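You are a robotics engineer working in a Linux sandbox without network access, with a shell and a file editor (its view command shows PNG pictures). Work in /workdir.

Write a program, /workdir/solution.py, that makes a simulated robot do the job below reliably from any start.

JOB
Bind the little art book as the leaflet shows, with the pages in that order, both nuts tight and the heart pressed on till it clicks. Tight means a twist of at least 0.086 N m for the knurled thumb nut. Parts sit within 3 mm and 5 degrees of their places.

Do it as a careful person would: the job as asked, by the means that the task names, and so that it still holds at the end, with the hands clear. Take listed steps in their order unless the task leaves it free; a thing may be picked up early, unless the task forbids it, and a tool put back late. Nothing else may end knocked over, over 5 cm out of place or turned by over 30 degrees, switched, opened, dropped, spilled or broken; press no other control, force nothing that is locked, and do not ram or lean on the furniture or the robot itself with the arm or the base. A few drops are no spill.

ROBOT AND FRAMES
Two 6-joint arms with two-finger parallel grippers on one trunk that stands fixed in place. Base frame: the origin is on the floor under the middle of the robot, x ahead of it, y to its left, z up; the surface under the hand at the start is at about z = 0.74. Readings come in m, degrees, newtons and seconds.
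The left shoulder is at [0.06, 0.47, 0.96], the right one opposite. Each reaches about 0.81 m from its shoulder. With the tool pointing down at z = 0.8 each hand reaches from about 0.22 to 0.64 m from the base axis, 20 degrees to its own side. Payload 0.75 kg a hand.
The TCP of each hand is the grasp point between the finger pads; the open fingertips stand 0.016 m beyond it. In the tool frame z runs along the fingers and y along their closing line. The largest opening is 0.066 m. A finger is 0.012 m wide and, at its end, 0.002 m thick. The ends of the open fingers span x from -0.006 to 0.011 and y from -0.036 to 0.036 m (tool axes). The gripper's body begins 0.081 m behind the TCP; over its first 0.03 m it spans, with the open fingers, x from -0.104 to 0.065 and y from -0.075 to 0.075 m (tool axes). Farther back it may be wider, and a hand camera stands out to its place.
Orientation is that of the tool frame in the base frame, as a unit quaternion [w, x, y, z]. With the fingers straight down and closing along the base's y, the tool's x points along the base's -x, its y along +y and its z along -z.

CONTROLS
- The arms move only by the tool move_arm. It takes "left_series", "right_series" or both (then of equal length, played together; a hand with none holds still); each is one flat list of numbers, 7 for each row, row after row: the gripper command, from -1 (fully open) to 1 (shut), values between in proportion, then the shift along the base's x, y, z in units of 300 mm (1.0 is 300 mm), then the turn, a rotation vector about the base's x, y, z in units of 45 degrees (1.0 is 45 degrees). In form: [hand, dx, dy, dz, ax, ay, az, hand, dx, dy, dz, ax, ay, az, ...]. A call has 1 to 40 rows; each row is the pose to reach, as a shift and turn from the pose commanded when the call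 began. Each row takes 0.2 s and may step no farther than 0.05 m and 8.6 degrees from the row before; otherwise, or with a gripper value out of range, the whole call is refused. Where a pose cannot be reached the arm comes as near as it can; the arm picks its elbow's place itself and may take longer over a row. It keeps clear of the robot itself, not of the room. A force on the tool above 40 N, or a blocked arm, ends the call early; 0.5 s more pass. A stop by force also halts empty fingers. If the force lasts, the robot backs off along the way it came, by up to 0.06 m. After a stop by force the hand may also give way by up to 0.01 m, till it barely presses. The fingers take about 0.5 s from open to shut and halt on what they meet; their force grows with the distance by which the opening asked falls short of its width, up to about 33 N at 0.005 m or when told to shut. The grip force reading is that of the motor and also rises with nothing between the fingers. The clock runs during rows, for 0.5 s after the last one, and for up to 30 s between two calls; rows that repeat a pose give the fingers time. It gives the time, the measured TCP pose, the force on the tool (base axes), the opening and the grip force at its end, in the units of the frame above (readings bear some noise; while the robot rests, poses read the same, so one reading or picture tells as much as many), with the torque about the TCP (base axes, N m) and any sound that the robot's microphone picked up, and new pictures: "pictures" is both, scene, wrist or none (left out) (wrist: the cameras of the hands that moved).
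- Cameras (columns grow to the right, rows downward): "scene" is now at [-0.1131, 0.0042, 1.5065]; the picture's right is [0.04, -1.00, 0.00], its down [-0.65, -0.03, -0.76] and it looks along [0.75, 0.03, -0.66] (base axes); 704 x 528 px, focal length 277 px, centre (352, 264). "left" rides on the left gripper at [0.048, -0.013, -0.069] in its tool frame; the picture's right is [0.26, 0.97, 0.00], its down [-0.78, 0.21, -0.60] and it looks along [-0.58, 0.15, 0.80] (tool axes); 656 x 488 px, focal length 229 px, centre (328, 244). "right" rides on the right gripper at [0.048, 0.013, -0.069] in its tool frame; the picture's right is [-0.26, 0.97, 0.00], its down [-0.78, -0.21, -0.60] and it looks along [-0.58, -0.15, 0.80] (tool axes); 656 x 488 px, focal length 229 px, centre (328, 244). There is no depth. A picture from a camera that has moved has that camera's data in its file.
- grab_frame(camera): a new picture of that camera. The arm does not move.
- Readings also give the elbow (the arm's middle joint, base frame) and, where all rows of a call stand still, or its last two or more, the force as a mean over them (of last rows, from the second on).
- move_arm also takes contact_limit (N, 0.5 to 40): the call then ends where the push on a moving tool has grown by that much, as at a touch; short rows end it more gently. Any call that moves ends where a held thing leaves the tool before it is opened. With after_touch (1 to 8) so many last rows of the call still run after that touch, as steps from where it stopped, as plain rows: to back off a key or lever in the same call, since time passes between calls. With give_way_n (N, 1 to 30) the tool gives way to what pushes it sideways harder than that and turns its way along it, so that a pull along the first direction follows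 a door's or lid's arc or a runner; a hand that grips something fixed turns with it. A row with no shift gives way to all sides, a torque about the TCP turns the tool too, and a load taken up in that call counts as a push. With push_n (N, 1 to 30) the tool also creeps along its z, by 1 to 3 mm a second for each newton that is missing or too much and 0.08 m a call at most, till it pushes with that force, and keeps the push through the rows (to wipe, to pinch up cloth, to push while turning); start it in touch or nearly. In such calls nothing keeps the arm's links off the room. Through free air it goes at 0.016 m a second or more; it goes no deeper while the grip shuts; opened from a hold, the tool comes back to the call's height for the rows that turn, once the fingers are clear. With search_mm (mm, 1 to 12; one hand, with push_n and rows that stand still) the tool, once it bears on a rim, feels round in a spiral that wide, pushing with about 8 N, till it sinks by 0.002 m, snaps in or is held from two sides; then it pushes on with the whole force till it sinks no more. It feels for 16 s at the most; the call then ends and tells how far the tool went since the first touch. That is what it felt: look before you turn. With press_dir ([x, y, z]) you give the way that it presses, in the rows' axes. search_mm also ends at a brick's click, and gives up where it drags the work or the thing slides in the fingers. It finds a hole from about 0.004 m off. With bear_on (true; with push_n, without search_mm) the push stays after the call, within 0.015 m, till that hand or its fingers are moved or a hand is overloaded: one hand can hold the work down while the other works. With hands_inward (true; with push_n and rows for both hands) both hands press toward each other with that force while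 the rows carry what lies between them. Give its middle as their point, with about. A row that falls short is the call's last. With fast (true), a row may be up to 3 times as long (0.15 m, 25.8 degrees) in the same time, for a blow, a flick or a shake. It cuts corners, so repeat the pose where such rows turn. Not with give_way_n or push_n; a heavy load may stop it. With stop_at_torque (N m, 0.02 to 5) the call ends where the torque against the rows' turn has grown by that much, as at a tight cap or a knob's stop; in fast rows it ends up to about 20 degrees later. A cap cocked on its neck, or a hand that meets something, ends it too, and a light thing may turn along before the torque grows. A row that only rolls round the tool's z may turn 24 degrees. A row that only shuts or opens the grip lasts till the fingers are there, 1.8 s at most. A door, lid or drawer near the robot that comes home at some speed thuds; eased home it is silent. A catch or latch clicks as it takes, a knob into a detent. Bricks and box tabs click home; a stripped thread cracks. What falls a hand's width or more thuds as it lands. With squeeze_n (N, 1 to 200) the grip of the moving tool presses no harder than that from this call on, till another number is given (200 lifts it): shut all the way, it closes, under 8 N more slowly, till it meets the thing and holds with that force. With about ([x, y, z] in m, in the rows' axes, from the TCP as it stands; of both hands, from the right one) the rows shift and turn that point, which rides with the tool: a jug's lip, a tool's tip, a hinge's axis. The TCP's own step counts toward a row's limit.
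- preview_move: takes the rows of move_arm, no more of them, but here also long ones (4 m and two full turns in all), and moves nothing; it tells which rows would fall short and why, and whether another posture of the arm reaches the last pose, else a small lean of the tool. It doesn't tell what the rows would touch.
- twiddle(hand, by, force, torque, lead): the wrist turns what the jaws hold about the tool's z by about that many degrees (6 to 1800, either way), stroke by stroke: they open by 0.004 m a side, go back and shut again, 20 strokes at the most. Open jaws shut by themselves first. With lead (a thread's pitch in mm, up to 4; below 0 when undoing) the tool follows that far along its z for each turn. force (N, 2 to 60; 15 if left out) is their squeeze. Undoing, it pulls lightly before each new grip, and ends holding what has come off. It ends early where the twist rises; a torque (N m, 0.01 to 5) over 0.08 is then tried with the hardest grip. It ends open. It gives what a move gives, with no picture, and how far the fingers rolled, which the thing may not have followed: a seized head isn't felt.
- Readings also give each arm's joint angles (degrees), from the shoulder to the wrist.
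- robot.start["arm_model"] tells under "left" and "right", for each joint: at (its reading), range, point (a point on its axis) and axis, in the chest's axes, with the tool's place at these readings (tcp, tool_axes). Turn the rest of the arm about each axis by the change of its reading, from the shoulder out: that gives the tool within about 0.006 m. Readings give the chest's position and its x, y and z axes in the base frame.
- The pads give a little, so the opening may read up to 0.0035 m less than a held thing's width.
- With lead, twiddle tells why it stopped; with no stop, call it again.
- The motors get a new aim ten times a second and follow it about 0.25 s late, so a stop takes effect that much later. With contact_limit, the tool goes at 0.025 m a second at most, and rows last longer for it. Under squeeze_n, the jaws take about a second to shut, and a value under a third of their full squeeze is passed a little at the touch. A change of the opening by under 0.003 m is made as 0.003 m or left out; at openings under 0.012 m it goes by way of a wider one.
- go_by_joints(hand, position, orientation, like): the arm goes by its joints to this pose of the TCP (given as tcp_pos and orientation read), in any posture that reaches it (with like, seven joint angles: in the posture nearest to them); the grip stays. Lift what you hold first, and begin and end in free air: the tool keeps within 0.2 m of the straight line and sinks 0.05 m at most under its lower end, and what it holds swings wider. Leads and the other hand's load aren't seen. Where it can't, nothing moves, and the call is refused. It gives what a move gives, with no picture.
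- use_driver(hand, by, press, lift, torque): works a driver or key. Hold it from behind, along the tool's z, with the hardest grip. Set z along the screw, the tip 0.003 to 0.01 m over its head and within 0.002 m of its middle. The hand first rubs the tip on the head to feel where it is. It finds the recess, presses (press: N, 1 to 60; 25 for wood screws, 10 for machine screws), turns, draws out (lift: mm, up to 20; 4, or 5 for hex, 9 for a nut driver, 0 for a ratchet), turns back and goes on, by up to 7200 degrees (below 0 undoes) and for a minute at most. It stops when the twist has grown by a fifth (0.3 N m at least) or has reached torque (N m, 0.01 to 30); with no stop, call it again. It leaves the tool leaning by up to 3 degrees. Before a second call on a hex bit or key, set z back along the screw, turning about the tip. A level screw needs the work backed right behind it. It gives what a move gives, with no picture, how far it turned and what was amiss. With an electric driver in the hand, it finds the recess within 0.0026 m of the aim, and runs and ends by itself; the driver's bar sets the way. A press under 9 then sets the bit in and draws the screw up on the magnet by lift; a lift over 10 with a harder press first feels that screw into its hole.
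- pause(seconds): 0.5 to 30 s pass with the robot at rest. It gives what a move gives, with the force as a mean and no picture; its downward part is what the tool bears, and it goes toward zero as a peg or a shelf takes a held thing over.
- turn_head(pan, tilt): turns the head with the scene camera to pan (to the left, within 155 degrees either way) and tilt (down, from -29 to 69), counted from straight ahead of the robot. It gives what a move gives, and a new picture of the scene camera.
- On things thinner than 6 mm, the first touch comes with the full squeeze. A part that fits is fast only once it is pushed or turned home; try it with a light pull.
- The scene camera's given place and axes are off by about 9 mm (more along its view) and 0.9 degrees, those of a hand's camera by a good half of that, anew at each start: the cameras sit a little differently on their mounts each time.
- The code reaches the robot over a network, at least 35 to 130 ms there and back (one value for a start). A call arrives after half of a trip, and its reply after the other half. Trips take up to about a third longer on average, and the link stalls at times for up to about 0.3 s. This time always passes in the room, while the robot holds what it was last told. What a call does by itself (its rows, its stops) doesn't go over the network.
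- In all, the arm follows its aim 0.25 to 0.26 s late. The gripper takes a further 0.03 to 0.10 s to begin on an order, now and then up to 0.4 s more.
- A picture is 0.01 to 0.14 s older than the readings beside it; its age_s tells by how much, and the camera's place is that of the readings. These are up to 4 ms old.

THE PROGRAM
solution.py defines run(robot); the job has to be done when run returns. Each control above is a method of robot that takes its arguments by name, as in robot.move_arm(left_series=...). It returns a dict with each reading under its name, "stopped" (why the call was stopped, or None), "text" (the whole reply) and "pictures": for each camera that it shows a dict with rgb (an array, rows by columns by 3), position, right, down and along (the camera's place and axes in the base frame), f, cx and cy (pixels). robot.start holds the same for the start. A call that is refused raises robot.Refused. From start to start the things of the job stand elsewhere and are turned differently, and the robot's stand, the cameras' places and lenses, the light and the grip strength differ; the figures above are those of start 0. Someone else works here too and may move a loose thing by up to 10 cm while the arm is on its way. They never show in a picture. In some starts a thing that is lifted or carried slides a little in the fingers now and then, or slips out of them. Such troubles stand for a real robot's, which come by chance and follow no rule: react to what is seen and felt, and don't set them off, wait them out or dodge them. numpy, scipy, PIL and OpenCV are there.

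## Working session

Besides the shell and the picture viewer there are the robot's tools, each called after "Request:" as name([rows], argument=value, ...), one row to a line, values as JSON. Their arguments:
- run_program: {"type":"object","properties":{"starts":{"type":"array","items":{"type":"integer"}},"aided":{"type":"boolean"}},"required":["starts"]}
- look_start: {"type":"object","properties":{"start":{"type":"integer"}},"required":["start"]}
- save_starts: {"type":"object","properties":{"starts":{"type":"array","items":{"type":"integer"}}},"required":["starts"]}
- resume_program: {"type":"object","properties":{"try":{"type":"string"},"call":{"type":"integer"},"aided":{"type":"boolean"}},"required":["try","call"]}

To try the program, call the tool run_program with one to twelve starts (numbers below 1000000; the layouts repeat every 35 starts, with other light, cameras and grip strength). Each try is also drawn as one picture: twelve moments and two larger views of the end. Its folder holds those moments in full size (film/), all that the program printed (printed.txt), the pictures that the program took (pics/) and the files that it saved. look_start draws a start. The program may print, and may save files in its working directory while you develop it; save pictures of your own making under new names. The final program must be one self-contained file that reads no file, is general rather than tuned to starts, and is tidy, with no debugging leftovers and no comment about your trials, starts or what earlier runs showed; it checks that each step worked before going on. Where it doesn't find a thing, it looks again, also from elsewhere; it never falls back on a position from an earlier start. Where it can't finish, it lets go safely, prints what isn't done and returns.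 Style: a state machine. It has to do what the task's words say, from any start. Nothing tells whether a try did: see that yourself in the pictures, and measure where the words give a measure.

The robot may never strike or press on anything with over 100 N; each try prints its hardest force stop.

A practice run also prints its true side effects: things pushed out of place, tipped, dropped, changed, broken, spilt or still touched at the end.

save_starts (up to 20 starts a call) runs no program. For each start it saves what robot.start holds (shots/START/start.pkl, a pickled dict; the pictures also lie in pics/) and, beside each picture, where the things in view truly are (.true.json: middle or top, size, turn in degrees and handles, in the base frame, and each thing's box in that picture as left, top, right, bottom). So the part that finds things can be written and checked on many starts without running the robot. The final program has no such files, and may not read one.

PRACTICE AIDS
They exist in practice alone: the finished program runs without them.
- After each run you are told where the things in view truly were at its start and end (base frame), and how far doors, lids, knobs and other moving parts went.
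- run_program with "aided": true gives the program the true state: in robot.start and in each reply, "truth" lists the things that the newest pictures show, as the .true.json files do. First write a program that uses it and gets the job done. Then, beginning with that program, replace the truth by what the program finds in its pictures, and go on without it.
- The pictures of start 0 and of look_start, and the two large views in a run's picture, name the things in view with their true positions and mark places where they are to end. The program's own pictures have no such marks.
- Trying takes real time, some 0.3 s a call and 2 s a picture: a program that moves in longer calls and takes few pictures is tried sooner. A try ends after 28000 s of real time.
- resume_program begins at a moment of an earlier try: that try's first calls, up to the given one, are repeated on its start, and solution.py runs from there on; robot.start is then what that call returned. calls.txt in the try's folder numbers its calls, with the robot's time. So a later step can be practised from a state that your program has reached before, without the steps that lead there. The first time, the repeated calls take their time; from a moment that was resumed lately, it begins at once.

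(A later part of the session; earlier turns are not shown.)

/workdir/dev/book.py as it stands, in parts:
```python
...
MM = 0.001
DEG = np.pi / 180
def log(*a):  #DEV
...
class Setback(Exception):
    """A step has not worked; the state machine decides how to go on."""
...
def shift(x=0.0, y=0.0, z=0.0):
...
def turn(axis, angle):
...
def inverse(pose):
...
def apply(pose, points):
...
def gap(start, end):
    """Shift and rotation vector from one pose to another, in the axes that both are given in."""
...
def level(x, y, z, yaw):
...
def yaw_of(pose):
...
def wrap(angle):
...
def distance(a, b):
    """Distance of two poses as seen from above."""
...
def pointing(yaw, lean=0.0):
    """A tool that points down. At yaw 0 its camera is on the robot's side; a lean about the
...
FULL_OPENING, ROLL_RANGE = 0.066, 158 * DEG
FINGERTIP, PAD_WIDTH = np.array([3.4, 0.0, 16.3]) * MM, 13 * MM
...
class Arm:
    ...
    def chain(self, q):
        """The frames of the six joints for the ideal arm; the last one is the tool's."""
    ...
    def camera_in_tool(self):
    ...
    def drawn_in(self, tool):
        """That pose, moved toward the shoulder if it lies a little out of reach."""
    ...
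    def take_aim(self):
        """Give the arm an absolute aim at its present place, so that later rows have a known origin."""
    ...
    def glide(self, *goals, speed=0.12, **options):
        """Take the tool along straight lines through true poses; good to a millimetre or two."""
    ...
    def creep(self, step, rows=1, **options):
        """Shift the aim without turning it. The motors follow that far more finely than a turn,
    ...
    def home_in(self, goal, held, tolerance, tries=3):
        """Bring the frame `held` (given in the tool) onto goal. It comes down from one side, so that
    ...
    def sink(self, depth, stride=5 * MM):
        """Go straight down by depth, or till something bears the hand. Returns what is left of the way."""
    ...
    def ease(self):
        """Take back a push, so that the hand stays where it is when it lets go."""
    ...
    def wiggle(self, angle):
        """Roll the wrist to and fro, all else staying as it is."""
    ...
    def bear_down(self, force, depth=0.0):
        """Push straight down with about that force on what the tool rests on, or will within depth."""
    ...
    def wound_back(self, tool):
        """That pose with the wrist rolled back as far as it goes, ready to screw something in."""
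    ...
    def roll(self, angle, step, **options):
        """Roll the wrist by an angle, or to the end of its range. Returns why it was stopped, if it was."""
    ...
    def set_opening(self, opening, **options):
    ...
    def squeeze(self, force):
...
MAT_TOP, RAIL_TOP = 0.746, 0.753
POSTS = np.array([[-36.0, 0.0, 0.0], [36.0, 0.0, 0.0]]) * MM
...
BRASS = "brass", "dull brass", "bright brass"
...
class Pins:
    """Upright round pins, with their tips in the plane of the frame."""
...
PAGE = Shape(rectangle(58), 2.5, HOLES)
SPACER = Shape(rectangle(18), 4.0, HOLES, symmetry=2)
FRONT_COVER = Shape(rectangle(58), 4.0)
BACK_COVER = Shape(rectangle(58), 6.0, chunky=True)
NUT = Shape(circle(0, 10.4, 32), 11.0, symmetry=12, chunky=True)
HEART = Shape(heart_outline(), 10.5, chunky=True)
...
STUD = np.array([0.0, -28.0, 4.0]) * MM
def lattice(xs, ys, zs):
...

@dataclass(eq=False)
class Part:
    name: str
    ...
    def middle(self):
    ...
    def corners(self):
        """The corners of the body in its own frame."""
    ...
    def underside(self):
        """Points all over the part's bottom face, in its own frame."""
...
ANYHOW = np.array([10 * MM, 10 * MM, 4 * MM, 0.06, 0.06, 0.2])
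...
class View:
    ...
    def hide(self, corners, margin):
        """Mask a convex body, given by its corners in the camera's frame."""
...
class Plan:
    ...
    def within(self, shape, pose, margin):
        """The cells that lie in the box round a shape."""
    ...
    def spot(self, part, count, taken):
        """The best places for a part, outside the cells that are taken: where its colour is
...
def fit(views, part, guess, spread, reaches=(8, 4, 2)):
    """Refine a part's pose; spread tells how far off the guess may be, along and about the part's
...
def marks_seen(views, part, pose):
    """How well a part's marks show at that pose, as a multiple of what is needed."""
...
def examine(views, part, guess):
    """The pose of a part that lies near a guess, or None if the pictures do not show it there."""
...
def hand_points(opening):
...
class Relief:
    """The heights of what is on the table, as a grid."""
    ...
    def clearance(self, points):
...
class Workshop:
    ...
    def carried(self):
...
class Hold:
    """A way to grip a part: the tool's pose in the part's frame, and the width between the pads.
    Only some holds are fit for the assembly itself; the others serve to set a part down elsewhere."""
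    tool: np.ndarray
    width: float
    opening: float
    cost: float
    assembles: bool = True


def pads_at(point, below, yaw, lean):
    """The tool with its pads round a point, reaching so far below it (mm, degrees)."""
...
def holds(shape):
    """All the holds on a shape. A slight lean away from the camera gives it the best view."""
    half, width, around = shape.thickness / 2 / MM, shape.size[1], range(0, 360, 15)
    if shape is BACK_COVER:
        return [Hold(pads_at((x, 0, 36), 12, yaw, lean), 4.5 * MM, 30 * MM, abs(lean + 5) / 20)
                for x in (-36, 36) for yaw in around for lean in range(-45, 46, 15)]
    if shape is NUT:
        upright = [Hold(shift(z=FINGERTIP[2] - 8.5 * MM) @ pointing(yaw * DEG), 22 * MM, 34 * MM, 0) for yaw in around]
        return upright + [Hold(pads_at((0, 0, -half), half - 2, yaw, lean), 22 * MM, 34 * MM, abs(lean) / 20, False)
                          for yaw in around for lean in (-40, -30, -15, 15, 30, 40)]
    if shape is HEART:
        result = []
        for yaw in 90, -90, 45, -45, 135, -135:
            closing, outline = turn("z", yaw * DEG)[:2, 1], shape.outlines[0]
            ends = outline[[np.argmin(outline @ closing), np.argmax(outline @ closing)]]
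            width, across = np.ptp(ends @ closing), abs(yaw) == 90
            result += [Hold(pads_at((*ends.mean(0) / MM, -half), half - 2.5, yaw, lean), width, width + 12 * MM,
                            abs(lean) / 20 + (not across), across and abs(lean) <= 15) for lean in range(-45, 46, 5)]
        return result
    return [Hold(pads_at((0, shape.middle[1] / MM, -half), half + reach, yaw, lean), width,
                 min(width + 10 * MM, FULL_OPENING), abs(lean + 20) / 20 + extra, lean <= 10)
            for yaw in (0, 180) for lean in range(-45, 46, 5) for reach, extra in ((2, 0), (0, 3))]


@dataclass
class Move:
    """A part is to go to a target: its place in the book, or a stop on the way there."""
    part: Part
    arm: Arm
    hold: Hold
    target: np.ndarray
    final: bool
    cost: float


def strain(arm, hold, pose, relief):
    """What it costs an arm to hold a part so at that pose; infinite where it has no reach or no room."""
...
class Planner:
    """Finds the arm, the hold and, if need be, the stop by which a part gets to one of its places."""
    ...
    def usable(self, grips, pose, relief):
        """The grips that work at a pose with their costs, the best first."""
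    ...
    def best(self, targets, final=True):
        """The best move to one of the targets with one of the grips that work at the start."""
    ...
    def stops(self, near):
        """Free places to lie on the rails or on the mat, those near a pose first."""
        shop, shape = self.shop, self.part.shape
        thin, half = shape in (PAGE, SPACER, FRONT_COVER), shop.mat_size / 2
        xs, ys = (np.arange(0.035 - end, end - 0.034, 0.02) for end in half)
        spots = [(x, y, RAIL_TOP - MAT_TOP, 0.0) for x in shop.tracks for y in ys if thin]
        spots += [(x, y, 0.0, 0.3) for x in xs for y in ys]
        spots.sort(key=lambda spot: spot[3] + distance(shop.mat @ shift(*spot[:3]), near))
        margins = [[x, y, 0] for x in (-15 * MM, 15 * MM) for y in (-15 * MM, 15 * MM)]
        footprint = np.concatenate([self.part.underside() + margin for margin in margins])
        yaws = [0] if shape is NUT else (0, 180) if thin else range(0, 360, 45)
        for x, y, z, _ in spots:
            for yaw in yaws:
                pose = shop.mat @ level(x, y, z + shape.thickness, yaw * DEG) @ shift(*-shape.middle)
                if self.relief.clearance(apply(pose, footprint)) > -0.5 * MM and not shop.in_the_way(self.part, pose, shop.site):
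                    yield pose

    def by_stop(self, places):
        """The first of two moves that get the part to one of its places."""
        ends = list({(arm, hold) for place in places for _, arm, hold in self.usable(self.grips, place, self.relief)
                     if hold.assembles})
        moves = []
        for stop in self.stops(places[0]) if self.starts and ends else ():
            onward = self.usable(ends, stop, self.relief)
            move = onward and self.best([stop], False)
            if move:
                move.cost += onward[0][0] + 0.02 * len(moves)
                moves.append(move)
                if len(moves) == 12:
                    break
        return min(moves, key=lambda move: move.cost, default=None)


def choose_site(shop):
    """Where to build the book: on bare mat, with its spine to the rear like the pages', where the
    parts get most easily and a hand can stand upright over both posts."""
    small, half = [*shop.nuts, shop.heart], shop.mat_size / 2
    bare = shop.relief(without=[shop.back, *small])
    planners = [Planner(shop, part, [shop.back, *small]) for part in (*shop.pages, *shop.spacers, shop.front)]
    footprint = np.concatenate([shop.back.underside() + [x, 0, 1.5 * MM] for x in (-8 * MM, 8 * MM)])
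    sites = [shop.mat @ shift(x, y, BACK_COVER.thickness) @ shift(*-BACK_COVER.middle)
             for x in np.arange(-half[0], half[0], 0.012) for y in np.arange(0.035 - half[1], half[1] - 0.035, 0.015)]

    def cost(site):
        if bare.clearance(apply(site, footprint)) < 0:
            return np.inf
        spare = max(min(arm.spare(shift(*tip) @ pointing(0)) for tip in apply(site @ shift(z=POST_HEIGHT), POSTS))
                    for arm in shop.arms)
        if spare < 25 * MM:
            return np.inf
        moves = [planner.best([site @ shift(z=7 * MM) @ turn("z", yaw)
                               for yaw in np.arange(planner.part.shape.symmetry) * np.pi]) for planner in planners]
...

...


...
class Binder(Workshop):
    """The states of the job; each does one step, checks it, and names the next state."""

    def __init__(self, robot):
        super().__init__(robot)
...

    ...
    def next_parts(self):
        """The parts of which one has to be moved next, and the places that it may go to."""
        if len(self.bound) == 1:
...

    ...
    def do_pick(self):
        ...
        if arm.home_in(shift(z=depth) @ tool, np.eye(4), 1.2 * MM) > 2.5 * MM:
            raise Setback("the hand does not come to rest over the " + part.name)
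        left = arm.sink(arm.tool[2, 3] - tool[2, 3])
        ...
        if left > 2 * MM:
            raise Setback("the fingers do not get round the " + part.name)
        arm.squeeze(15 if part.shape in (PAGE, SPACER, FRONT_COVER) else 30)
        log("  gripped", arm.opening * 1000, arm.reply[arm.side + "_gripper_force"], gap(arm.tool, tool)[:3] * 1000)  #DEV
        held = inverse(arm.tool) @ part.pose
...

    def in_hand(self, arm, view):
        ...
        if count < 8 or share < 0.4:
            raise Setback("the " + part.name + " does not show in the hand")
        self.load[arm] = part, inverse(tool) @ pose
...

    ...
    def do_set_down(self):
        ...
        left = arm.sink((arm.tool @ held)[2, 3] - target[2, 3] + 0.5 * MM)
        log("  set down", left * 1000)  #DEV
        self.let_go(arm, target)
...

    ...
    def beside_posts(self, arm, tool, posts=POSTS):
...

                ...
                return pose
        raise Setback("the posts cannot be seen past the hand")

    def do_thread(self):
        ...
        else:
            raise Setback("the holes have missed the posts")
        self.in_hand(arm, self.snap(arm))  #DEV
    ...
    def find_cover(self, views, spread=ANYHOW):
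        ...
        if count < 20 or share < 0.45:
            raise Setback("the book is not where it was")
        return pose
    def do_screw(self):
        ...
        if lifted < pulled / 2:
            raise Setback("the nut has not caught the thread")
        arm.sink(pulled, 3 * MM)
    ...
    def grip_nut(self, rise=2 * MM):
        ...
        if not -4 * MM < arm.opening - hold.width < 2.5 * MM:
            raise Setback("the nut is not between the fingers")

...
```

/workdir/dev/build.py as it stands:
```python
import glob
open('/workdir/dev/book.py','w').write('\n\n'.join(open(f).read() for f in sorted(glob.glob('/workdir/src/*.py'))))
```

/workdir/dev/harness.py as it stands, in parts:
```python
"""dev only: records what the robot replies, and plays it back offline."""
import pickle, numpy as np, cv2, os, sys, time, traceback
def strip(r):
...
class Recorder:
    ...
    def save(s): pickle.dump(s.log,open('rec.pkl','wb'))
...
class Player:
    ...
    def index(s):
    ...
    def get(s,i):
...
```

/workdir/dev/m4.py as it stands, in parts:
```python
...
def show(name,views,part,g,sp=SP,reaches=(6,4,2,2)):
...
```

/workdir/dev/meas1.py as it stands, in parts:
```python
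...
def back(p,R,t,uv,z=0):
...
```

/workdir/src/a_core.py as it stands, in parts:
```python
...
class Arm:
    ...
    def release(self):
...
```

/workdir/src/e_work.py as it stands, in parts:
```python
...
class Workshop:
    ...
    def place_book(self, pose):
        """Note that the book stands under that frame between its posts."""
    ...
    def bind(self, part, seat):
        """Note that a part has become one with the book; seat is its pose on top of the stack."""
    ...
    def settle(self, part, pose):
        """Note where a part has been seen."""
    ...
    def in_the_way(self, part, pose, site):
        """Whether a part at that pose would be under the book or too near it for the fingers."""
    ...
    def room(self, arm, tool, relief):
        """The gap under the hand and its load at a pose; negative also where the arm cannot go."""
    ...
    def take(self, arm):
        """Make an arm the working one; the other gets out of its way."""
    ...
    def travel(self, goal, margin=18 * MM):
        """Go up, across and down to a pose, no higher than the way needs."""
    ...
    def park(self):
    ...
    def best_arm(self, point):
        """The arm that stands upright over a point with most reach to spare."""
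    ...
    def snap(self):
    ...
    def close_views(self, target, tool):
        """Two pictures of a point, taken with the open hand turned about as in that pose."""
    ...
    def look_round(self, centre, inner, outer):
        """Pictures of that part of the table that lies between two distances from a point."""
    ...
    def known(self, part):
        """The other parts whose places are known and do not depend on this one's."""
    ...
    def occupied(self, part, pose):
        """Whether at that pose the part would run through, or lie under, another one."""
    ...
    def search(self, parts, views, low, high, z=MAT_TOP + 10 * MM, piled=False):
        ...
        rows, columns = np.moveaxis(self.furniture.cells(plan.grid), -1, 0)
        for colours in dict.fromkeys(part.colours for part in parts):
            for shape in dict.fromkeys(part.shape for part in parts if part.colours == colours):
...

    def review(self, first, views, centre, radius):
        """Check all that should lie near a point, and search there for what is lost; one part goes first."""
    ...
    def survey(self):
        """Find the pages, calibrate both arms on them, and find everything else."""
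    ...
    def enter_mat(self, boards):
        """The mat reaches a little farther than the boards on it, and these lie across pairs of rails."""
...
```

```bash
cd /workdir && python3 - <<'E'
def sub(f,a,b):
    s=open(f).read(); assert s.count(a)==1,(f,a,s.count(a)); open(f,'w').write(s.replace(a,b))
f='src/e_work.py'
s=open(f).read()
a=s.index('        for colours in dict.fromkeys(part.colours'); b=s.index('    def review(')
s=s[:a]+'''        for kind in dict.fromkeys((part.shape, part.colours) for part in parts):
            wanted = [part for part in parts if (part.shape, part.colours) == kind]
            taken = (self.furniture.heights[rows, columns] > 0.77) | (plan.grid[..., 0] < 0.19)
            for other in self.known(wanted[0]):
                if not piled or other.colours == wanted[0].colours:
                    taken |= plan.within(other.shape, other.pose, 1 * MM)
            for score, guess in plan.spot(wanted[0], len(wanted) + 8, taken):
                pose = examine(views, wanted[0], guess) if score > 0.2 else None
                if pose is not None and not self.occupied(wanted[0], pose):
                    self.settle(wanted.pop(0), pose)
                    if not wanted:
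                        break

'''+s[b:]
open(f,'w').write(s)
f='src/f_plan.py'
sub(f,'''    Only some holds are fit for the assembly itself; the others serve to set a part down elsewhere."""''','''    Only some holds are fit for the assembly itself; the others serve to set a part down elsewhere.
    A hold without a width is a rake: the open fingers stand behind the part, to drag it."""''')
sub(f,'''    return [Hold(pads_at((0, shape.middle[1] / MM, -half), half + reach, yaw, lean), width,
                 min(width + 10 * MM, FULL_OPENING), abs(lean + 20) / 20 + extra, lean <= 10)
            for yaw in (0, 180) for lean in range(-45, 46, 5) for reach, extra in ((2, 0), (0, 3))]
''','''    return [Hold(pads_at((0, shape.middle[1] / MM, -half), half + reach, yaw, lean), width,
                 min(width + 10 * MM, FULL_OPENING), abs(lean - best) / 20 + extra, lean <= 10)
            for yaw in (0, 180) for lean in range(-45, 46, 5) for reach, best, extra in ((2, -20, 0), (0.7, 0, 3))]


@functools.lru_cache
def rakes(shape, way):
    """The rakes that drag a board in one direction of its y axis."""
    edge, result = shape.middle[1] - way * shape.size[1] / 2, []
    for yaw, lean, reach in itertools.product((90, -90), range(-45, 46, 5), (2, 0)):
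        tool = pads_at((0, edge / MM, -shape.thickness / MM), reach, yaw, lean)
        points = apply(tool, hand_points(FULL_OPENING, 60))
        overlap = (way * (points[points[:, 2] < 0, 1] - edge)).max()
        result.append(Hold(shift(y=-way * (overlap + RAKE_GAP)) @ tool, 0.0, FULL_OPENING, abs(lean) / 30 + 2 - reach, False))
    return result
''')
sub(f,'''@dataclass(eq=False)
class Hold:''','''RAKE_GAP = 6 * MM


@dataclass(eq=False)
class Hold:''')
sub(f,'thin, half = shape in (PAGE, SPACER, FRONT_COVER), shop.mat_size / 2','thin, half = shape in BOARDS, shop.mat_size / 2')
s=open(f).read()
a=s.index('    def by_stop('); b=s.index('def choose_site')
s=s[:a]+'''    def ends(self, places):
        """The grips that work at one of a part's places."""
        return list(dict.fromkeys((arm, hold) for place in places
                                  for _, arm, hold in self.usable(self.grips, place, self.relief) if hold.assembles))

    def by_stop(self, places):
        """The first of two moves that get the part to one of its places."""
        ends, moves = self.ends(places), []
        for stop in self.stops(places[0]) if self.starts and ends else ():
            onward = self.usable(ends, stop, self.relief)
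            move = onward and self.best([stop], False)
            if move:
                move.cost += onward[0][0] + 0.02 * len(moves)
                moves.append(move)
                if len(moves) == 12:
                    break
        return min(moves, key=lambda move: move.cost, default=None)

    def by_drag(self, places):
        """Drag a board that no hand can grip where it lies to where one can."""
        part, ends, moves = self.part, self.ends(places), []
        for way in (1, -1) if part.shape in BOARDS else ():
            grips = [(arm, hold) for arm in self.shop.arms for hold in rakes(part.shape, way)]
            rated = self.usable(grips, part.pose, self.relief)
            for length in np.arange(10, 150, 10) * MM:
                stop = part.pose @ shift(y=way * length)
                rated = [entry for entry in rated if strain(*entry[1:], stop, self.relief) < np.inf]
                if not rated or self.relief.clearance(apply(stop, part.underside())) < -2 * MM:
                    break
                onward = [cost + 2 * ((arm, hold) not in ends) for cost, arm, hold in self.usable(self.grips, stop, self.relief)]
                if onward:
                    cost, arm, hold = rated[0]
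                    moves.append(Move(part, arm, hold, stop, False, cost + min(onward) + length / 0.15))
        return min(moves, key=lambda move: move.cost, default=None)


'''+s[b:]
open(f,'w').write(s)
E
cat > src/g_job.py <<'E'
# ---------------------------------------------------------------------------------------------
# The job
# ---------------------------------------------------------------------------------------------

class State(Enum):
    SURVEY = auto()
    PLAN = auto()
    LOOK = auto()
    SEARCH = auto()
    LOCATE = auto()
    DRAG = auto()
    PICK = auto()
    SET_DOWN = auto()
    THREAD = auto()
    SEAT = auto()
    SCREW = auto()
    TIGHTEN = auto()
    PRESS = auto()
    CHECK = auto()
    RECOVER = auto()
    FINISH = auto()
    DONE = auto()


RELEASE_HEIGHT = 3 * MM
PATIENCE = 90  # steps without a part being added to the book
RESTS = (0, 0, 0)


@dataclass
class Screwing:
    """How far the work on a nut has come."""
    firm: bool = False
    turned: float = 0.0


class Binder(Workshop):
    """The states of the job; each does one step, checks it, and names the next state."""

    def __init__(self, robot):
        super().__init__(robot)
        self.part = self.move = self.failed = self.trouble = None
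        self.steps = self.setbacks = self.helps = 0
        self.slack, self.idle_twist = {}, {arm: 0.11 for arm in self.arms}
        self.complaints, self.clicked = [], False

    def step(self, state):
        self.steps += 1
        if self.steps > PATIENCE and not self.carried or self.steps > PATIENCE + 10:
            state = State.FINISH
        try:
            return getattr(self, "do_" + state.name.lower())()
        except (Setback, self.robot.Refused, ValueError) as setback:
            log("SETBACK", state.name, repr(setback), "" if isinstance(setback, Setback) else __import__("traceback").format_exc())  #DEV
            self.setbacks += 1
            self.failed = self.failed if state is State.RECOVER else state
            return State.RECOVER

    # Finding and planning

    def do_survey(self):
        self.survey()
        log("lost", [part.name for part in self.parts if part.lost])  #DEV
        return State.PLAN if self.back.lost else State.LOCATE

    def next_parts(self):
        """The parts of which one has to be moved next, and the places that it may go to."""
        for part in (*self.nuts, self.heart):
            if len(self.seats) < 5 and self.in_the_way(part, part.pose, self.site):
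                return [part], None
        step = gap(self.back.pose, self.site)
        if np.linalg.norm(step[:3]) > 10 * MM or np.linalg.norm(step[3:]) > 10 * DEG:
            return [self.back], [self.site]
        order = [*itertools.chain(*(([page], self.spacers) for page in self.pages)), [self.front], self.nuts, self.nuts,
                 [self.heart]]
        parts = [part for part in order[len(self.seats) - 1] if part not in self.seats]
        shape, seat = parts[0].shape, self.stack_top @ shift(z=parts[0].shape.thickness)
        if shape is NUT:
            return parts, [seat @ shift(*self.free_post) @ turn("z", yaw * DEG) for yaw in range(0, 360, 15)]
        if shape is HEART:
            return parts, [seat @ shift(*STUD[:2])]
        return parts, [seat @ level(0, 0, RELEASE_HEIGHT, k * np.pi) for k in range(shape.symmetry)]

    @property
    def free_post(self):
        seats = [self.seats[nut][0, 3] for nut in self.nuts if nut in self.seats]
        return POSTS[1] if seats and seats[0] < 0 else POSTS[0]

    def do_plan(self):
        self.setbacks = self.helps = 0
        for part in self.parts:
            if part.pose is None or part is self.top and part.lost:
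                return self.miss(part)
        if self.slack:
            self.part = next(iter(self.slack))
            return State.TIGHTEN
        if not self.loose:
            return State.FINISH
        if self.site is None:
            self.site = choose_site(self)
            log("site", apply(self.site, BACK_COVER.middle) * 1000)  #DEV
        parts, places = self.next_parts()
        planners = [Planner(self, part) for part in parts if not part.lost]
        if not planners:
            return self.miss(parts[0])
        for way in (Planner.best, Planner.by_stop, Planner.by_drag) if places else (Planner.aside,):
            moves = list(filter(None, (way(planner, places) for planner in planners)))
            if moves:
                self.move = min(moves, key=lambda move: move.cost)
                self.part = self.move.part
                log("PLAN", self.part.name, self.move.arm.side, way.__name__, self.part.middle * 1000, self.move.target[:3, 3] * 1000, self.move.cost)  #DEV
                return State.LOOK
        self.complaints.append(f"No hand can take the {parts[0].name} where it lies.")
        return State.FINISH

    def miss(self, part):
        """Note that a part is not where it was, so that it is searched for."""
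        self.part, part.lost = part, True
        self.trouble = self.mat[:3, 3] if part.pose is None else part.middle
        return State.SEARCH

    def do_look(self):
        part, expected = self.part, self.part.pose
        self.take(self.move.arm)
        pose = examine(self.close_views(part.middle, expected @ self.move.hold.tool), part, expected)
        if pose is None:
            return self.miss(part)
        self.settle(part, pose)
        step = gap(expected, pose)
        log("  seen", step[:3] * 1000, step[3:] / DEG)  #DEV
        if np.linalg.norm(step[:3]) > 5 * MM or np.linalg.norm(step[3:]) > 10 * DEG:
            return State.PLAN
        return State.PICK if self.move.hold.width else State.DRAG

    def do_search(self):
        """Look round the place of some trouble, ever wider while the part in work is not found."""
        views = []
        for inner, outer in (0.0, 0.12), (0.12, 0.25), (0.25, 0.9):
            views += self.look_round(self.trouble, inner, outer)
            self.review(self.part, views, self.trouble, outer)
            log("  searched", outer, len(views), [part.name for part in self.parts if part.lost])  #DEV
            if not self.part.lost:
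                return State.SEAT if self.over_posts(self.part) else State.LOCATE
        self.complaints.append(f"The {self.part.name} cannot be found.")
        return State.FINISH

    def over_posts(self, part):
        """Whether a loose board lies with its holes at the posts."""
        return part.shape in BOARDS and part not in self.seats and distance(part.pose, self.back.pose) < 8 * MM

    def book_views(self, point):
        tool = self.back.pose @ pointing((1 + self.arm.sign) * np.pi / 2, -20 * DEG)
        return self.close_views(point, tool)

    def do_locate(self):
        top = self.top
        if top.pose is not None:
            self.take(self.best_arm(top.middle))
            pose = examine(self.book_views(top.middle), top, top.pose)
            if pose is not None:
                log("  located", gap(top.pose, pose)[:3] * 1000, gap(top.pose, pose)[3:] / DEG)  #DEV
                self.settle(top, pose)
                return State.PLAN
        return self.miss(top)

    # Moving parts

    def reach_round(self, tool, opening, depth):
        """Come down to a pose with the fingers open; the last stretch, of that depth, is straight."""
        arm = self.arm
        arm.set_opening(opening)
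        self.travel(arm.drawn_in(shift(z=depth + 30 * MM) @ tool))
        if arm.home_in(shift(z=depth) @ tool, np.eye(4), 1.2 * MM) > 2.5 * MM:
            raise Setback("the hand does not come to rest over the " + self.part.name)
        return arm.sink(arm.tool[2, 3] - tool[2, 3])

    def reach_for_part(self):
        part, hold = self.part, self.move.hold
        tool = part.pose @ hold.tool
        overlap = part.pose[2, 3] - apply(tool, hand_points(hold.opening))[:, 2].min()
        overlap = 4 * MM if part is self.back else overlap
        short = self.reach_round(tool, hold.opening, overlap + 2 * MM)
        log("  sunk", short * 1000, gap(self.arm.tool, tool)[:3] * 1000)  #DEV
        if short > min(overlap - 1.2 * MM, 3 * MM):
            raise Setback("the fingers do not get round the " + part.name)

    def do_drag(self):
        part, arm = self.part, self.arm
        self.reach_for_part()
        way = gap(part.pose, self.move.target)[:3] * [1, 1, 0]
        slack = way / np.linalg.norm(way) * RAKE_GAP
        part.pose, end = shift(*way) @ part.pose, shift(*way + slack) @ arm.tool
        arm.glide(end, shift(*-slack) @ end, speed=0.04)
        arm.rise(30 * MM)
        return State.PLAN

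    def do_pick(self):
        part, arm, hold = self.part, self.arm, self.move.hold
        self.reach_for_part()
        arm.squeeze(15 if part.shape in BOARDS else 30)
        log("  gripped", arm.opening * 1000, arm.reply[arm.side + "_gripper_force"])  #DEV
        if not arm.grips(hold.width):
            raise Setback("the fingers have not closed on the " + part.name)
        held = inverse(arm.tool) @ part.pose
        self.carried, self.held = part, shift(y=(inverse(hold.tool) - held)[1, 3]) @ held
        self.setbacks, part.on_posts = 0, False
        arm.rise(30 * MM)
        log("  lifted", arm.opening * 1000)  #DEV
        if not arm.grips(hold.width):
            raise Setback("the " + part.name + " has stayed behind")
        return self.delivery()

    def delivery(self):
        """The state that brings the carried part to its target."""
        if not self.move.final or self.part is self.back:
            return State.SET_DOWN
        return {NUT: State.SCREW, HEART: State.PRESS}.get(self.part.shape, State.THREAD)

    def in_hand(self):
        """Measure how the carried part sits in the fingers. Returns the picture, with the part masked."""
        part, view = self.carried, self.snap()
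        tool = view.camera @ inverse(self.arm.camera_in_tool())
        free = np.array([3 * MM, 3 * MM, 3 * MM, 0.06, 0.1, 0.06]) * ([0.3] * 3 + [0.01] * 3 if part.shape is NUT else 1)
        pose, count, share = fit([view], part, tool @ self.held, free, (20, 12, 6, 3, 2))
        log("  in hand", count, share, gap(tool @ self.held, pose)[:3] * 1000, gap(tool @ self.held, pose)[3:] / DEG)  #DEV
        if count < 8 or share < 0.4:
            raise Setback("the " + part.name + " does not show in the hand")
        self.held = inverse(tool) @ pose
        view.hide(apply(inverse(view.camera) @ pose, part.corners()), 3)
        return view

    @property
    def load(self):
        """The pose of the carried part."""
        return self.arm.tool @ self.held

    def lower(self, z, stride=5 * MM):
        """Lower the carried part to a height. Returns by how much it has stayed above."""
        return self.arm.sink(self.load[2, 3] - z, stride)

    def let_go(self, pose):
        arm = self.arm
        arm.ease()
        arm.release()
        self.carried.pose, self.carried = pose, None
        arm.rise(self.clear_height())

    def clear_height(self):
        """How far the hand has to rise to be clear of what it has been working on."""
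        near = self.back.pose is not None and distance(self.arm.tool, self.back.pose) < 0.1
        return np.clip(near * (self.tips[2, 3] + 35 * MM - self.arm.tool[2, 3]) if near else 0, 30 * MM, 0.1)

    def do_set_down(self):
        part, arm, target = self.part, self.arm, self.move.target
        self.travel(arm.drawn_in(shift(z=35 * MM) @ target @ inverse(self.held)))
        if part is not self.back:
            with contextlib.suppress(Setback):
                self.in_hand()
        arm.home_in(shift(z=4 * MM) @ target, self.held, 2 * MM)
        short = self.lower(target[2, 3] - 0.5 * MM)
        log("  set down", short * 1000)  #DEV
        if short > 4 * MM:
            raise Setback("something lies under the " + part.name)
        self.let_go(target)
        if self.setbacks:
            return State.SEARCH
        return State.LOCATE if part is self.back else State.PLAN

    # Boards

    def find_posts(self, view, posts=POSTS):
        """Refine the book's place by the tips of its posts. Returns their frame and how well they show."""
        spread = np.array([0.7 * MM, 0.7 * MM, 0.5 * MM, 1e-4, 1e-4, 0.8 * DEG])
        tips, count, share = fit([view], Part("posts", Pins(posts, 2.4 * MM, 5 * MM), BRASS), self.tips, spread, (4, 3, 2))
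        log("  posts", count, share, gap(self.tips, tips)[:3] * 1000, gap(self.tips, tips)[5] / DEG)  #DEV
        self.place_book(tips)
        return tips, share

    def find_book(self, views):
        """The pose of the book's uppermost board, which must be about where it was."""
        top = self.top
        pose, count, share = fit(views, top, top.pose, ANYHOW * [1, 1, 0.5, 1, 1, 1], (12, 6, 4, 2, 2))
        log("  book", count, share, gap(top.pose, pose)[:3] * 1000, gap(top.pose, pose)[3:] / DEG)  #DEV
        if count < 15 or share < 0.45:
            raise Setback("the book is not where it was")
        return pose

    def beside_posts(self, tool, posts=POSTS):
        """Go to the pose nearest to `tool` from which the camera sees the tips past the fingers and their load."""
        view, relief = self.in_hand(), self.relief()
        sight = cv2.distanceTransform(np.pad(view.clear, 1), cv2.DIST_L2, 3)
        points = apply(self.tips, np.concatenate([posts, posts - [0, 0, 6 * MM]]))

        def margin(pose):
            pixels = view.pixels(apply(inverse(pose @ self.arm.camera_in_tool()), points))
            return map_coordinates(sight, pixels.T[::-1] + 1, order=0).min()

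        for step in sorted(lattice(range(-56, 57, 8), range(-60, 61, 8), (20, 35, 50)), key=np.linalg.norm):
            pose = shift(*self.tips[:3, :3] @ step) @ tool @ inverse(self.held)
            if margin(pose) > 14 and self.room(self.arm, pose, relief) > 10 * MM:
                log("  beside", step * 1000)  #DEV
                return self.travel(pose)
        raise Setback("the posts cannot be seen past the hand")

    def facing(self, pose):
        """The seat on top of the stack for the board in work, the way round that is nearest to a pose."""
        halves = round(wrap(yaw_of(pose) - yaw_of(self.back.pose)) / np.pi) * (self.part.shape.symmetry - 1)
        return level(0, 0, self.part.shape.thickness, halves * np.pi)

    def do_thread(self):
        arm, over = self.arm, self.facing(self.move.target)
        self.beside_posts(self.tips @ over)
        view = self.in_hand()
        tips, share = self.find_posts(view)
        with contextlib.suppress(Setback):  #DEV
            self.find_book([view])  #DEV
        if share < 0.4:
            self.settle(self.top, self.find_book([view]))
            tips, _ = self.find_posts(view)
        arm.home_in(shift(z=1.5 * MM) @ tips @ over, self.held, 0.6 * MM)
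        lowest = (self.stack_top @ over)[2, 3] + RELEASE_HEIGHT
        angles = iter(np.arange(3, 7) * DEG)
        for z, stride in (max(lowest, (tips @ over)[2, 3] - 10 * MM), 4 * MM), (lowest, 7 * MM):
            while (short := self.lower(z, stride)) > 1.5 * MM:
                log("  caught", short * 1000, gap(self.load, tips @ over)[:3] * 1000, arm.force)  #DEV
                angle = next(angles, None)
                if angle is None:
                    raise Setback("the holes have missed the posts")
                arm.wiggle(angle)
        self.let_go(self.stack_top @ over)
        return State.SEAT

    def on_posts(self, views, seat):
        """Find the board in work on the posts, on its seat or caught above it; None if it is not there."""
        fits = [fit(views, self.part, shift(z=rise) @ seat, ANYHOW, (12, 8, 4, 2, 2))
                for rise in np.arange(0, self.tips[2, 3] - seat[2, 3] + 5 * MM, 8 * MM)]
        pose, count, share = max(fits, key=lambda found: found[1])
        log("  seated", count, share, gap(seat, pose)[:3] * 1000, gap(seat, pose)[3:] / DEG)  #DEV
        there = count >= 25 and share > 0.45 and distance(pose, seat) < 8 * MM and abs(gap(seat, pose)[5]) < 8 * DEG
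        return pose if there else None

    def do_seat(self):
        """Check that a board has gone all the way down the posts, and help it if it has not."""
        part, over = self.part, self.facing(self.part.pose)
        seat, tolerance = self.stack_top @ over, 2.5 * MM
        self.take(self.arm or self.best_arm(part.middle)).set_opening(FULL_OPENING)
        views = [self.snap()]
        pose = self.on_posts(views, seat)
        if pose is None or pose[2, 3] - seat[2, 3] > tolerance:
            views = self.book_views(apply(seat, part.shape.middle))
            pose = self.on_posts(views, seat)
        if pose is None:
            self.helps += 1
            return self.miss(part) if self.helps < 3 else State.LOCATE
        if pose[2, 3] - seat[2, 3] <= tolerance:
            self.place_book(pose @ inverse(over))
            self.bind(part, over)
            self.find_posts(views[-1])
            self.steps = 0
            return State.PLAN
        part.pose, part.lost, part.on_posts = pose, False, True
        self.helps += 1
        if self.helps > 2:
            return State.PLAN
        self.push_on(pose[:3, 3], lambda arm: arm.sink(arm.tool[2, 3] - seat[2, 3] - FINGERTIP[2] - 1 * MM))
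        return State.SEAT

    def push_on(self, point, push):
        """Bring the shut fingertips down on a point of the book, push, and go up again."""
        arm = self.take(self.best_arm(point))
        tool = turn("z", yaw_of(self.back.pose)) @ pointing((1 + arm.sign) * np.pi / 2)
        tool = shift(*point - tool[:3, :3] @ FINGERTIP) @ tool
        self.reach_round(tool, 0.0, 3 * MM)
        push(arm)
        arm.ease()
        arm.rise(self.clear_height())

    # Nuts

    def do_screw(self):
        """Start a nut on its post, and try it with a light pull."""
        part, arm, post = self.part, self.arm, self.free_post
        seat = shift(*post) @ shift(z=NUT.thickness)
        over = inverse(self.tips) @ arm.wound_back(self.tips @ seat @ inverse(self.held)) @ self.held
        self.beside_posts(self.tips @ over, post[None])
        view = self.in_hand()
        self.settle(self.front, self.find_book([view]))
        arm.home_in(shift(z=2 * MM) @ self.find_posts(view, post[None])[0] @ over, self.held, 0.6 * MM)
        arm.sink(4 * MM, 2 * MM)
        arm.roll(arm.roll_left, 8 * DEG, push_n=6)
        log("  started", gap(self.tips @ over, self.load)[:3] * 1000)  #DEV
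        arm.take_aim()
        before, rest = self.find_book([self.snap()]), arm.tool[2, 3]
        for _ in range(5):
            if arm.tool[2, 3] - rest < 3.5 * MM:
                arm.creep([0, 0, 3 * MM])
        pulled, after = arm.tool[2, 3] - rest, self.find_book([self.snap()])
        lifted = apply(after, post)[2] - apply(before, post)[2]
        log("  pulled", pulled * 1000, lifted * 1000, arm.force)  #DEV
        if lifted < pulled / 2:
            raise Setback("the nut has not caught the thread")
        arm.sink(pulled, 3 * MM)
        self.settle(self.front, before)
        self.let_go(self.load)
        self.bind(part, shift(z=4 * MM) @ seat)
        self.slack[part], self.steps = Screwing(), 0
        return State.PLAN

    def measure_nut(self):
        """Find the nut in work on the book. Returns the middle of its top, or None if it has come off."""
        part, arm = self.part, self.arm
        views = self.close_views(part.middle, arm.wound_back(part.pose @ holds(NUT)[0].tool))
        self.settle(self.front, self.find_book(views))
        pose, count, share = fit(views, part, part.pose, np.array([1 * MM, 1 * MM, 2 * MM, 1e-4, 1e-4, 1e-4]), (6, 4, 2, 2))
        log("  nut", count, share, (inverse(self.front.pose) @ pose)[:3, 3] * 1000)  #DEV
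        if count < 12 or marks_seen(views, part, pose) < 1:
            return None
        height = max(self.front.pose[2, 3] + NUT.thickness, (part.pose[2, 3] + pose[2, 3]) / 2)
        self.seats[part] = shift(z=height - part.pose[2, 3]) @ self.seats[part]
        return np.r_[pose[:2, 3], height]

    def do_tighten(self):
        """One stroke of the wrist: a light one while the nut runs free, a firm one near its seat."""
        part, hold, work = self.part, holds(NUT)[0], self.slack[self.part]
        arm = self.take(self.best_arm(part.middle))
        top = self.measure_nut()
        if top is None:
            self.slack.pop(part), self.seats.pop(part)
            return self.miss(part)
        play = top[2] - self.front.pose[2, 3] - NUT.thickness
        work.firm |= play < 1.5 * MM
        rise = -play - 1.5 * MM if work.firm else 2 * MM
        self.reach_round(arm.wound_back(shift(*top) @ shift(z=rise) @ hold.tool), hold.opening, 4 * MM - min(rise, 0))
        arm.squeeze(200)
        if not arm.grips(hold.width):
            raise Setback("the nut is not between the fingers")
        self.seats[part] = shift(z=-0.6 * MM) @ self.seats[part]
        if not work.firm:
            work.firm = not arm.roll(arm.roll_left, 8 * DEG, push_n=6, stop_at_torque=0.08)
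            arm.take_aim()
        elif self.firm_stroke(work):
            self.slack.pop(part)
            if work.turned > 60 * DEG:
                self.slack.update({nut: Screwing(firm=True) for nut in self.nuts if nut is not part and nut in self.seats})
        elif work.turned > 2000 * DEG:
            self.slack.pop(part)
            self.complaints.append("A nut is down, but has not been felt to be tight.")
        arm.release()
        arm.rise(30 * MM)
        return State.PLAN

    def firm_stroke(self, work):
        """Hold the book down with the fingertips and turn in small steps. Returns whether the nut has
        resisted with clearly more than the twist that is asked for."""
        arm, twists, tight = self.arm, [], False
        arm.bear_down(16, 1.5 * MM)
        arm.bear_down(16)
        start = arm.tool
        while not tight and arm.roll_left > 7 * DEG and distance(arm.tool, start) < 3 * MM:
            arm.roll(7 * DEG, 4 * DEG)
            work.turned += 7 * DEG
            twists.append(arm.twist)
            if len(twists) >= 8:
                self.idle_twist[arm] = min(self.idle_twist[arm], np.median(twists[-8:]))
            extra = np.array(twists[-5:]) - self.idle_twist[arm]
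            tight = len(twists) >= 5 and extra.mean() > 0.07 and extra.max() > 0.1
        log("  firm", tight, work.turned / DEG, self.idle_twist[arm] * 1000, gap(start, arm.tool)[:3] * 1000, arm.force, " ".join("%d" % (100 * t) for t in twists))  #DEV
        arm.bear_down(0)
        return tight

    # The heart

    def do_press(self):
        part, arm = self.part, self.arm
        seat = shift(*STUD[:2], HEART.thickness)
        self.travel(shift(z=35 * MM) @ self.front.pose @ seat @ inverse(self.held))
        view = self.in_hand()
        cover = self.find_book([view])
        self.settle(self.front, cover)
        arm.home_in(shift(z=STUD[2] + 2 * MM) @ self.front.pose @ seat, self.held, 0.6 * MM)
        short = self.lower((self.front.pose @ seat)[2, 3], 2 * MM)
        log("  heart", short * 1000, gap(self.front.pose @ seat, self.load)[:3] * 1000)  #DEV
        return State.DONE

    def do_check(self):
        return State.FINISH

    # Trouble and the end

    def do_recover(self):
        """With the part still in hand: try again, then put it back, then lay it down on the spot.
        With an empty hand: get clear and look at what has happened."""
        if self.failed is State.SURVEY:
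            return State.SURVEY
        arm, part = self.take(self.arm or self.arms[0]), self.carried
        if self.setbacks == 1 or part is None:
            self.trouble = arm.tool[:3, 3]
        if part and arm.grips(self.move.hold.width):
            if self.setbacks <= 3:
                arm.rise(self.clear_height())
                if self.setbacks == 3:
                    self.move = replace(self.move, target=part.pose, final=False)
                return self.delivery()
            self.lower(TABLE_TOP + part.shape.thickness)
        if part:
            part.pose = level(*self.load[:2, 3], MAT_TOP + part.shape.thickness, yaw_of(self.load))
            self.carried, part.lost, self.trouble = None, True, part.middle
        if arm.grip == 1:
            arm.release()
        arm.rise(self.clear_height())
        if self.part is None:
            return State.PLAN
        return State.SEAT if self.part.pose is not None and self.over_posts(self.part) else State.SEARCH

    def do_finish(self):
        with contextlib.suppress(Setback, self.robot.Refused):
            if self.carried:
                self.lower(TABLE_TOP + self.carried.shape.thickness)
                self.let_go(self.load)
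            if self.arm:
                self.take(self.arm)
                self.park()
        left = [part.name for part in self.loose] + ["tightening of a nut"] * len(self.slack)
        print(*self.complaints, "Not done: " + ", ".join(left) + "." if left else "The book is bound.")
        return State.DONE


def run(robot):
    binder, state = Binder(robot), State.SURVEY
    while state is not State.DONE:
        state = binder.step(state)
E
python3 - <<'E'
f='/workdir/src/f_plan.py'
s=open(f).read()
s=s.replace('''    def ends(self, places):''','''    def aside(self, _):
        """The move that gets the part out of the way."""
        return self.best(list(itertools.islice(self.stops(self.part.pose), 40)), False)

    def ends(self, places):''')
open(f,'w').write(s)
E
cat > dev/drive.py <<'E'
"""dev only: runs the state machine with checkpoints, so that resume_program can go on from one."""
import sys; sys.path.insert(0,'/workdir/dev')
import book, pickle, traceback, os, io, time
from book import *
from harness import Recorder
SH={k:getattr(book,k) for k in('PAGE','SPACER','FRONT_COVER','BACK_COVER','NUT','HEART')}
class Pk(pickle.Pickler):
    def persistent_id(s,o):
        if isinstance(o,Recorder): return 'robot'
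        if isinstance(o,Shape): return [k for k,v in SH.items() if v is o][0]
        if isinstance(o,Relief): return ('relief',__import__('zlib').compress(o.heights.tobytes(),1))
        if isinstance(o,State): return ('state',o.name)
def loads(b,robot):
    class U(pickle.Unpickler):
        def persistent_load(s,k):
            if k=='robot': return robot
            if k[0]=='state': return State[k[1]]
            if k[0]=='relief':
                r=Relief(); r.heights=np.frombuffer(__import__('zlib').decompress(k[1]),np.float32).reshape(r.heights.shape).copy(); return r
            return SH[k]
    return U(io.BytesIO(b)).load()
def dumps(o):
    f=io.BytesIO(); Pk(f).dump(o); return f.getvalue()
def checkpoint(run,call,robot=None,state=None):
    return loads([b for n,s,b in pickle.load(open(f'/workdir/runs/{run}/ck.pkl','rb')) if n==call and state in(None,s)][-1],robot)
def drive(robot,resume=None,stop=lambda job,state:False,after=None,before=None):
    robot=Recorder(robot); base=0; cks=[]; t0=time.time()
    if resume:
        base=resume[1]; job,state=checkpoint(*resume[:2],robot,*resume[2:])
        for k,v in Binder(robot).__dict__.items(): job.__dict__.setdefault(k,v)
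    else: job,state=Binder(robot),State.SURVEY
    try:
        if before: state=before(job,state) or state
        while state is not State.DONE and not stop(job,state):
            state=job.step(state)
            n=base+len(robot.log)-1; cks.append((n,state.name,dumps((job,state)))); log('@',n,state.name,int(time.time()-t0))
        if after: after(job)
    except Exception:
        log(traceback.format_exc()); print(traceback.format_exc()[-300:])
    finally:
        robot.save(); pickle.dump(cks,open('ck.pkl','wb'))
E
python3 dev/build.py && python3 -m pyflakes dev/book.py; cat > dev/p1.py <<'E'
import sys; sys.path.insert(0,'/workdir/dev')
from book import *
import json,glob,pickle,time
class R: pass
def world(s,rng):
    r=R(); r.start=pickle.load(open(f'/workdir/shots/{s}/start.pkl','rb')); w=Binder(r)
    T={}
    for f in glob.glob(f'/workdir/shots/{s}/pics/*.true.json'):
        for t in json.load(open(f))['things']: T[(t['name'],tuple(t['centre']))]=t
    g=lambda n:[t for k,t in T.items() if k[0]==n]
    def P(t,sh,z): return level(*t['centre'][:2],z,t['yaw']*DEG)@shift(*-sh.middle)
    w.back.pose=P(g('back cover')[0],BACK_COVER,.752); w.front.pose=P(g('front cover')[0],FRONT_COVER,.757)
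    F=level(*w.front.middle,yaw_of(w.front.pose)+np.pi/2)
    for p,(x,y) in zip(w.pages,((-100,350),(-200,495),(-100,0),(0,495),(-200,0),(-200,350),(-100,495))): p.pose=level(*apply(F,[x*MM,y*MM,0])[:2],.7555,yaw_of(w.front.pose))@shift(*-PAGE.middle)
    for k,p in enumerate(w.spacers): p.pose=level(*apply(F,[(-235+46*k)*MM,-.145,0])[:2],.757,yaw_of(w.front.pose)+np.pi)
    done=[]
    for p in (*w.nuts,w.heart):
        while True:
            c=apply(F,[rng.uniform(-.25,.05),rng.uniform(.07,.28),0])
            if np.hypot(*(c-w.back.middle)[:2])>.09 and all(np.hypot(*(c-d)[:2])>.05 for d in done): break
        done.append(c); p.pose=level(*c[:2],MAT_TOP+p.shape.thickness,rng.uniform(-3.2,3.2))
    for p in w.parts: p.lost=False
    w.enter_mat(w.pages+w.spacers); return w
def d(m):
    t=m.part.pose@m.hold.tool; lean=-np.degrees(np.arcsin(t[2,0]))
    return f"{m.part.name[:2]}:{m.arm.side[0]}{-lean:.0f}{'' if m.final else '>' if m.hold.width else 'D%.0f'%(1000*distance(m.part.pose,m.target))}"
if __name__=='__main__':
  import book; book.log=lambda *a:None
  for s in map(int,sys.argv[1:]):
    t=time.time(); w=world(s,np.random.default_rng(s)); out=[]
    for k in range(40):
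        if w.do_plan() is State.FINISH: break
        m=w.move; out.append(d(m)); p=m.part
        if not m.final or p is w.back: p.pose=m.target
        elif p.shape in BOARDS: w.place_book(w.back.pose); w.bind(p,w.facing(m.target))
        else: w.bind(p,inverse(w.stack_top)@m.target)
    print(s,(w.front.middle[:2]*1000).round(),' '.join(out),w.complaints,len(w.loose),f'{time.time()-t:.0f}s',flush=True)
E
python3 dev/p1.py 0 4 6 7 8 11 15 17
```

```text
0 [636. -75.] nu:l-0> ba:l30 bl:l20 sp:r35 pu:l20 sp:r35 pi:r35 sp:r35 or:l20 sp:r40 ye:r35 sp:r40 gr:l20 sp:r25D40 sp:r40 re:l20 sp:r-40D80 sp:r40 ['No hand can take the front cover where it lies.'] 4 6s
4 [528. 116.] ba:l-0 bl:l20 sp:l20 pu:l20 sp:l20 pi:l20 sp:l20 or:l20 sp:l20 ye:l20 sp:l30 gr:l20 sp:r30> sp:l20 re:l20 ['No hand can take the spacer where it lies.'] 5 8s
6 [356.  62.] nu:l-0> ba:l-0 bl:l20 sp:r20 pu:l20 sp:r20 pi:r20 sp:r20 or:l20 sp:r20 ye:r20 sp:r20 gr:l20 sp:r20 re:l20 sp:r30 fr:r-45D70 fr:r20 nu:l-0 nu:l30> nu:l-0 he:l-0 [] 0 9s
7 [375. 269.] bl:l20 sp:l20 pu:l20 sp:l20 pi:l20 sp:l20 or:l20 sp:l30 ye:l20 sp:r20> sp:l20 gr:l20 sp:l-45> sp:l20 re:l20 sp:r-5D30 sp:l20 fr:l20 nu:l-0 nu:l-0 he:l-0 [] 0 12s
8 [564. -18.] ba:l15 bl:l20 sp:r25 pu:l20 sp:r25 pi:r25 sp:r25 or:l20 sp:r25 ye:l20 sp:r25 gr:l20 sp:r25 re:l20 sp:r30 ['No hand can take the front cover where it lies.'] 4 6s
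11 [271. 101.] nu:l-0> ba:l-0 bl:l20 sp:r20 pu:l20 sp:r20 pi:r20 sp:r20 or:l20 sp:r20 ye:r20 sp:r20 gr:l20 sp:r20 re:l20 sp:r-5D20 sp:r20 fr:r20 nu:l-0 nu:l-15> nu:l-0 he:l-0 [] 0 11s
15 [270. 106.] ba:l-0 bl:l20 sp:r20 pu:l20 sp:r20 pi:l20 sp:r20 or:l20 sp:r20 ye:l20 sp:r20 gr:l20 sp:r20 re:l20 sp:r5D30 sp:r20 fr:r20 nu:l-0 nu:l-0 he:l-0 [] 0 10s
17 [329. 285.] ba:l-0 bl:l20 sp:l20 pu:l20 sp:l20 pi:l20 sp:l25 or:l20 sp:l35 ye:l20 sp:r20> sp:l20 gr:l20 sp:r20> sp:l20 re:l20 sp:r30> sp:l20 fr:l25 nu:l-0 nu:l-0 he:l-0 [] 0 14s
python3.13: No module named pyflakes
```

```bash
cd /workdir && python3 - <<'E'
import sys; sys.path.insert(0,'dev')
from p1 import *
for s in range(20):
    w=world(s,np.random.default_rng(s))
    def far(p): 
        e=[apply(p.pose,[0,p.shape.middle[1]+k*p.shape.size[1]/2,0]) for k in(-1,1)]; e=max(e,key=lambda q:q[0])
        return round(min(np.hypot(*(e-a.shoulder)[:2]) for a in w.arms)*1000)
    print(s,(w.mat[:2,3]*1000).round(),round(yaw_of(w.mat)/DEG+90),'front',far(w.front),'spacer',far(w.spacers[-1]),'orange',far(w.pages[3]),'pink',far(w.pages[2]),'blue',far(w.pages[0]),'back',(w.back.middle[:2]*1000).round())
E
```

```text
0 [536.  98.] 1 front 723 spacer 677 orange 598 pink 640 blue 536 back [631. 186.]
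1 [412. 114.] 1 front 633 spacer 571 orange 474 pink 560 blue 416 back [516. 110.]
2 [437. 132.] -4 front 645 spacer 571 orange 526 pink 578 blue 447 back [571. 170.]
3 [440.  39.] 1 front 610 spacer 566 orange 512 pink 529 blue 477 back [418.  41.]
4 [431. 291.] 0 front 610 spacer 680 orange 517 pink 532 blue 397 back [339. 349.]
5 [428. 121.] -2 front 639 spacer 570 orange 506 pink 569 blue 437 back [539. 111.]
6 [472. 107.] 2 front 679 spacer 627 orange 528 pink 599 blue 471 back [457. 141.]
7 [388. 250.] -2 front 600 spacer 610 orange 475 pink 527 blue 363 back [375. 269.]
8 [467. 157.] 0 front 699 spacer 633 orange 533 pink 626 blue 454 back [555. 109.]
9 [430.  38.] -2 front 590 spacer 538 orange 520 pink 513 blue 478 back [443.  82.]
10 [428.  32.] -1 front 589 spacer 540 orange 514 pink 509 blue 477 back [574.  10.]
11 [387.  55.] -1 front 569 spacer 510 orange 469 pink 494 blue 430 back [533. 158.]
12 [428. -11.] 2 front 577 spacer 545 orange 508 pink 491 blue 494 back [517.  32.]
13 [440.  27.] 4 front 615 spacer 580 orange 497 pink 529 blue 476 back [581. 149.]
14 [450.  88.] 0 front 643 spacer 587 orange 520 pink 565 blue 465 back [446.  81.]
15 [389. 152.] -3 front 627 spacer 546 orange 472 pink 564 blue 392 back [522. 206.]
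16 [399. 194.] 4 front 650 spacer 620 orange 445 pink 586 blue 367 back [525. 179.]
17 [445. 239.] -1 front 652 spacer 653 orange 524 pink 576 blue 418 back [569. 348.]
18 [433. 222.] 2 front 656 spacer 651 orange 494 pink 585 blue 399 back [484. 208.]
19 [447. 210.] -1 front 672 spacer 638 orange 522 pink 598 blue 425 back [503. 220.]
```

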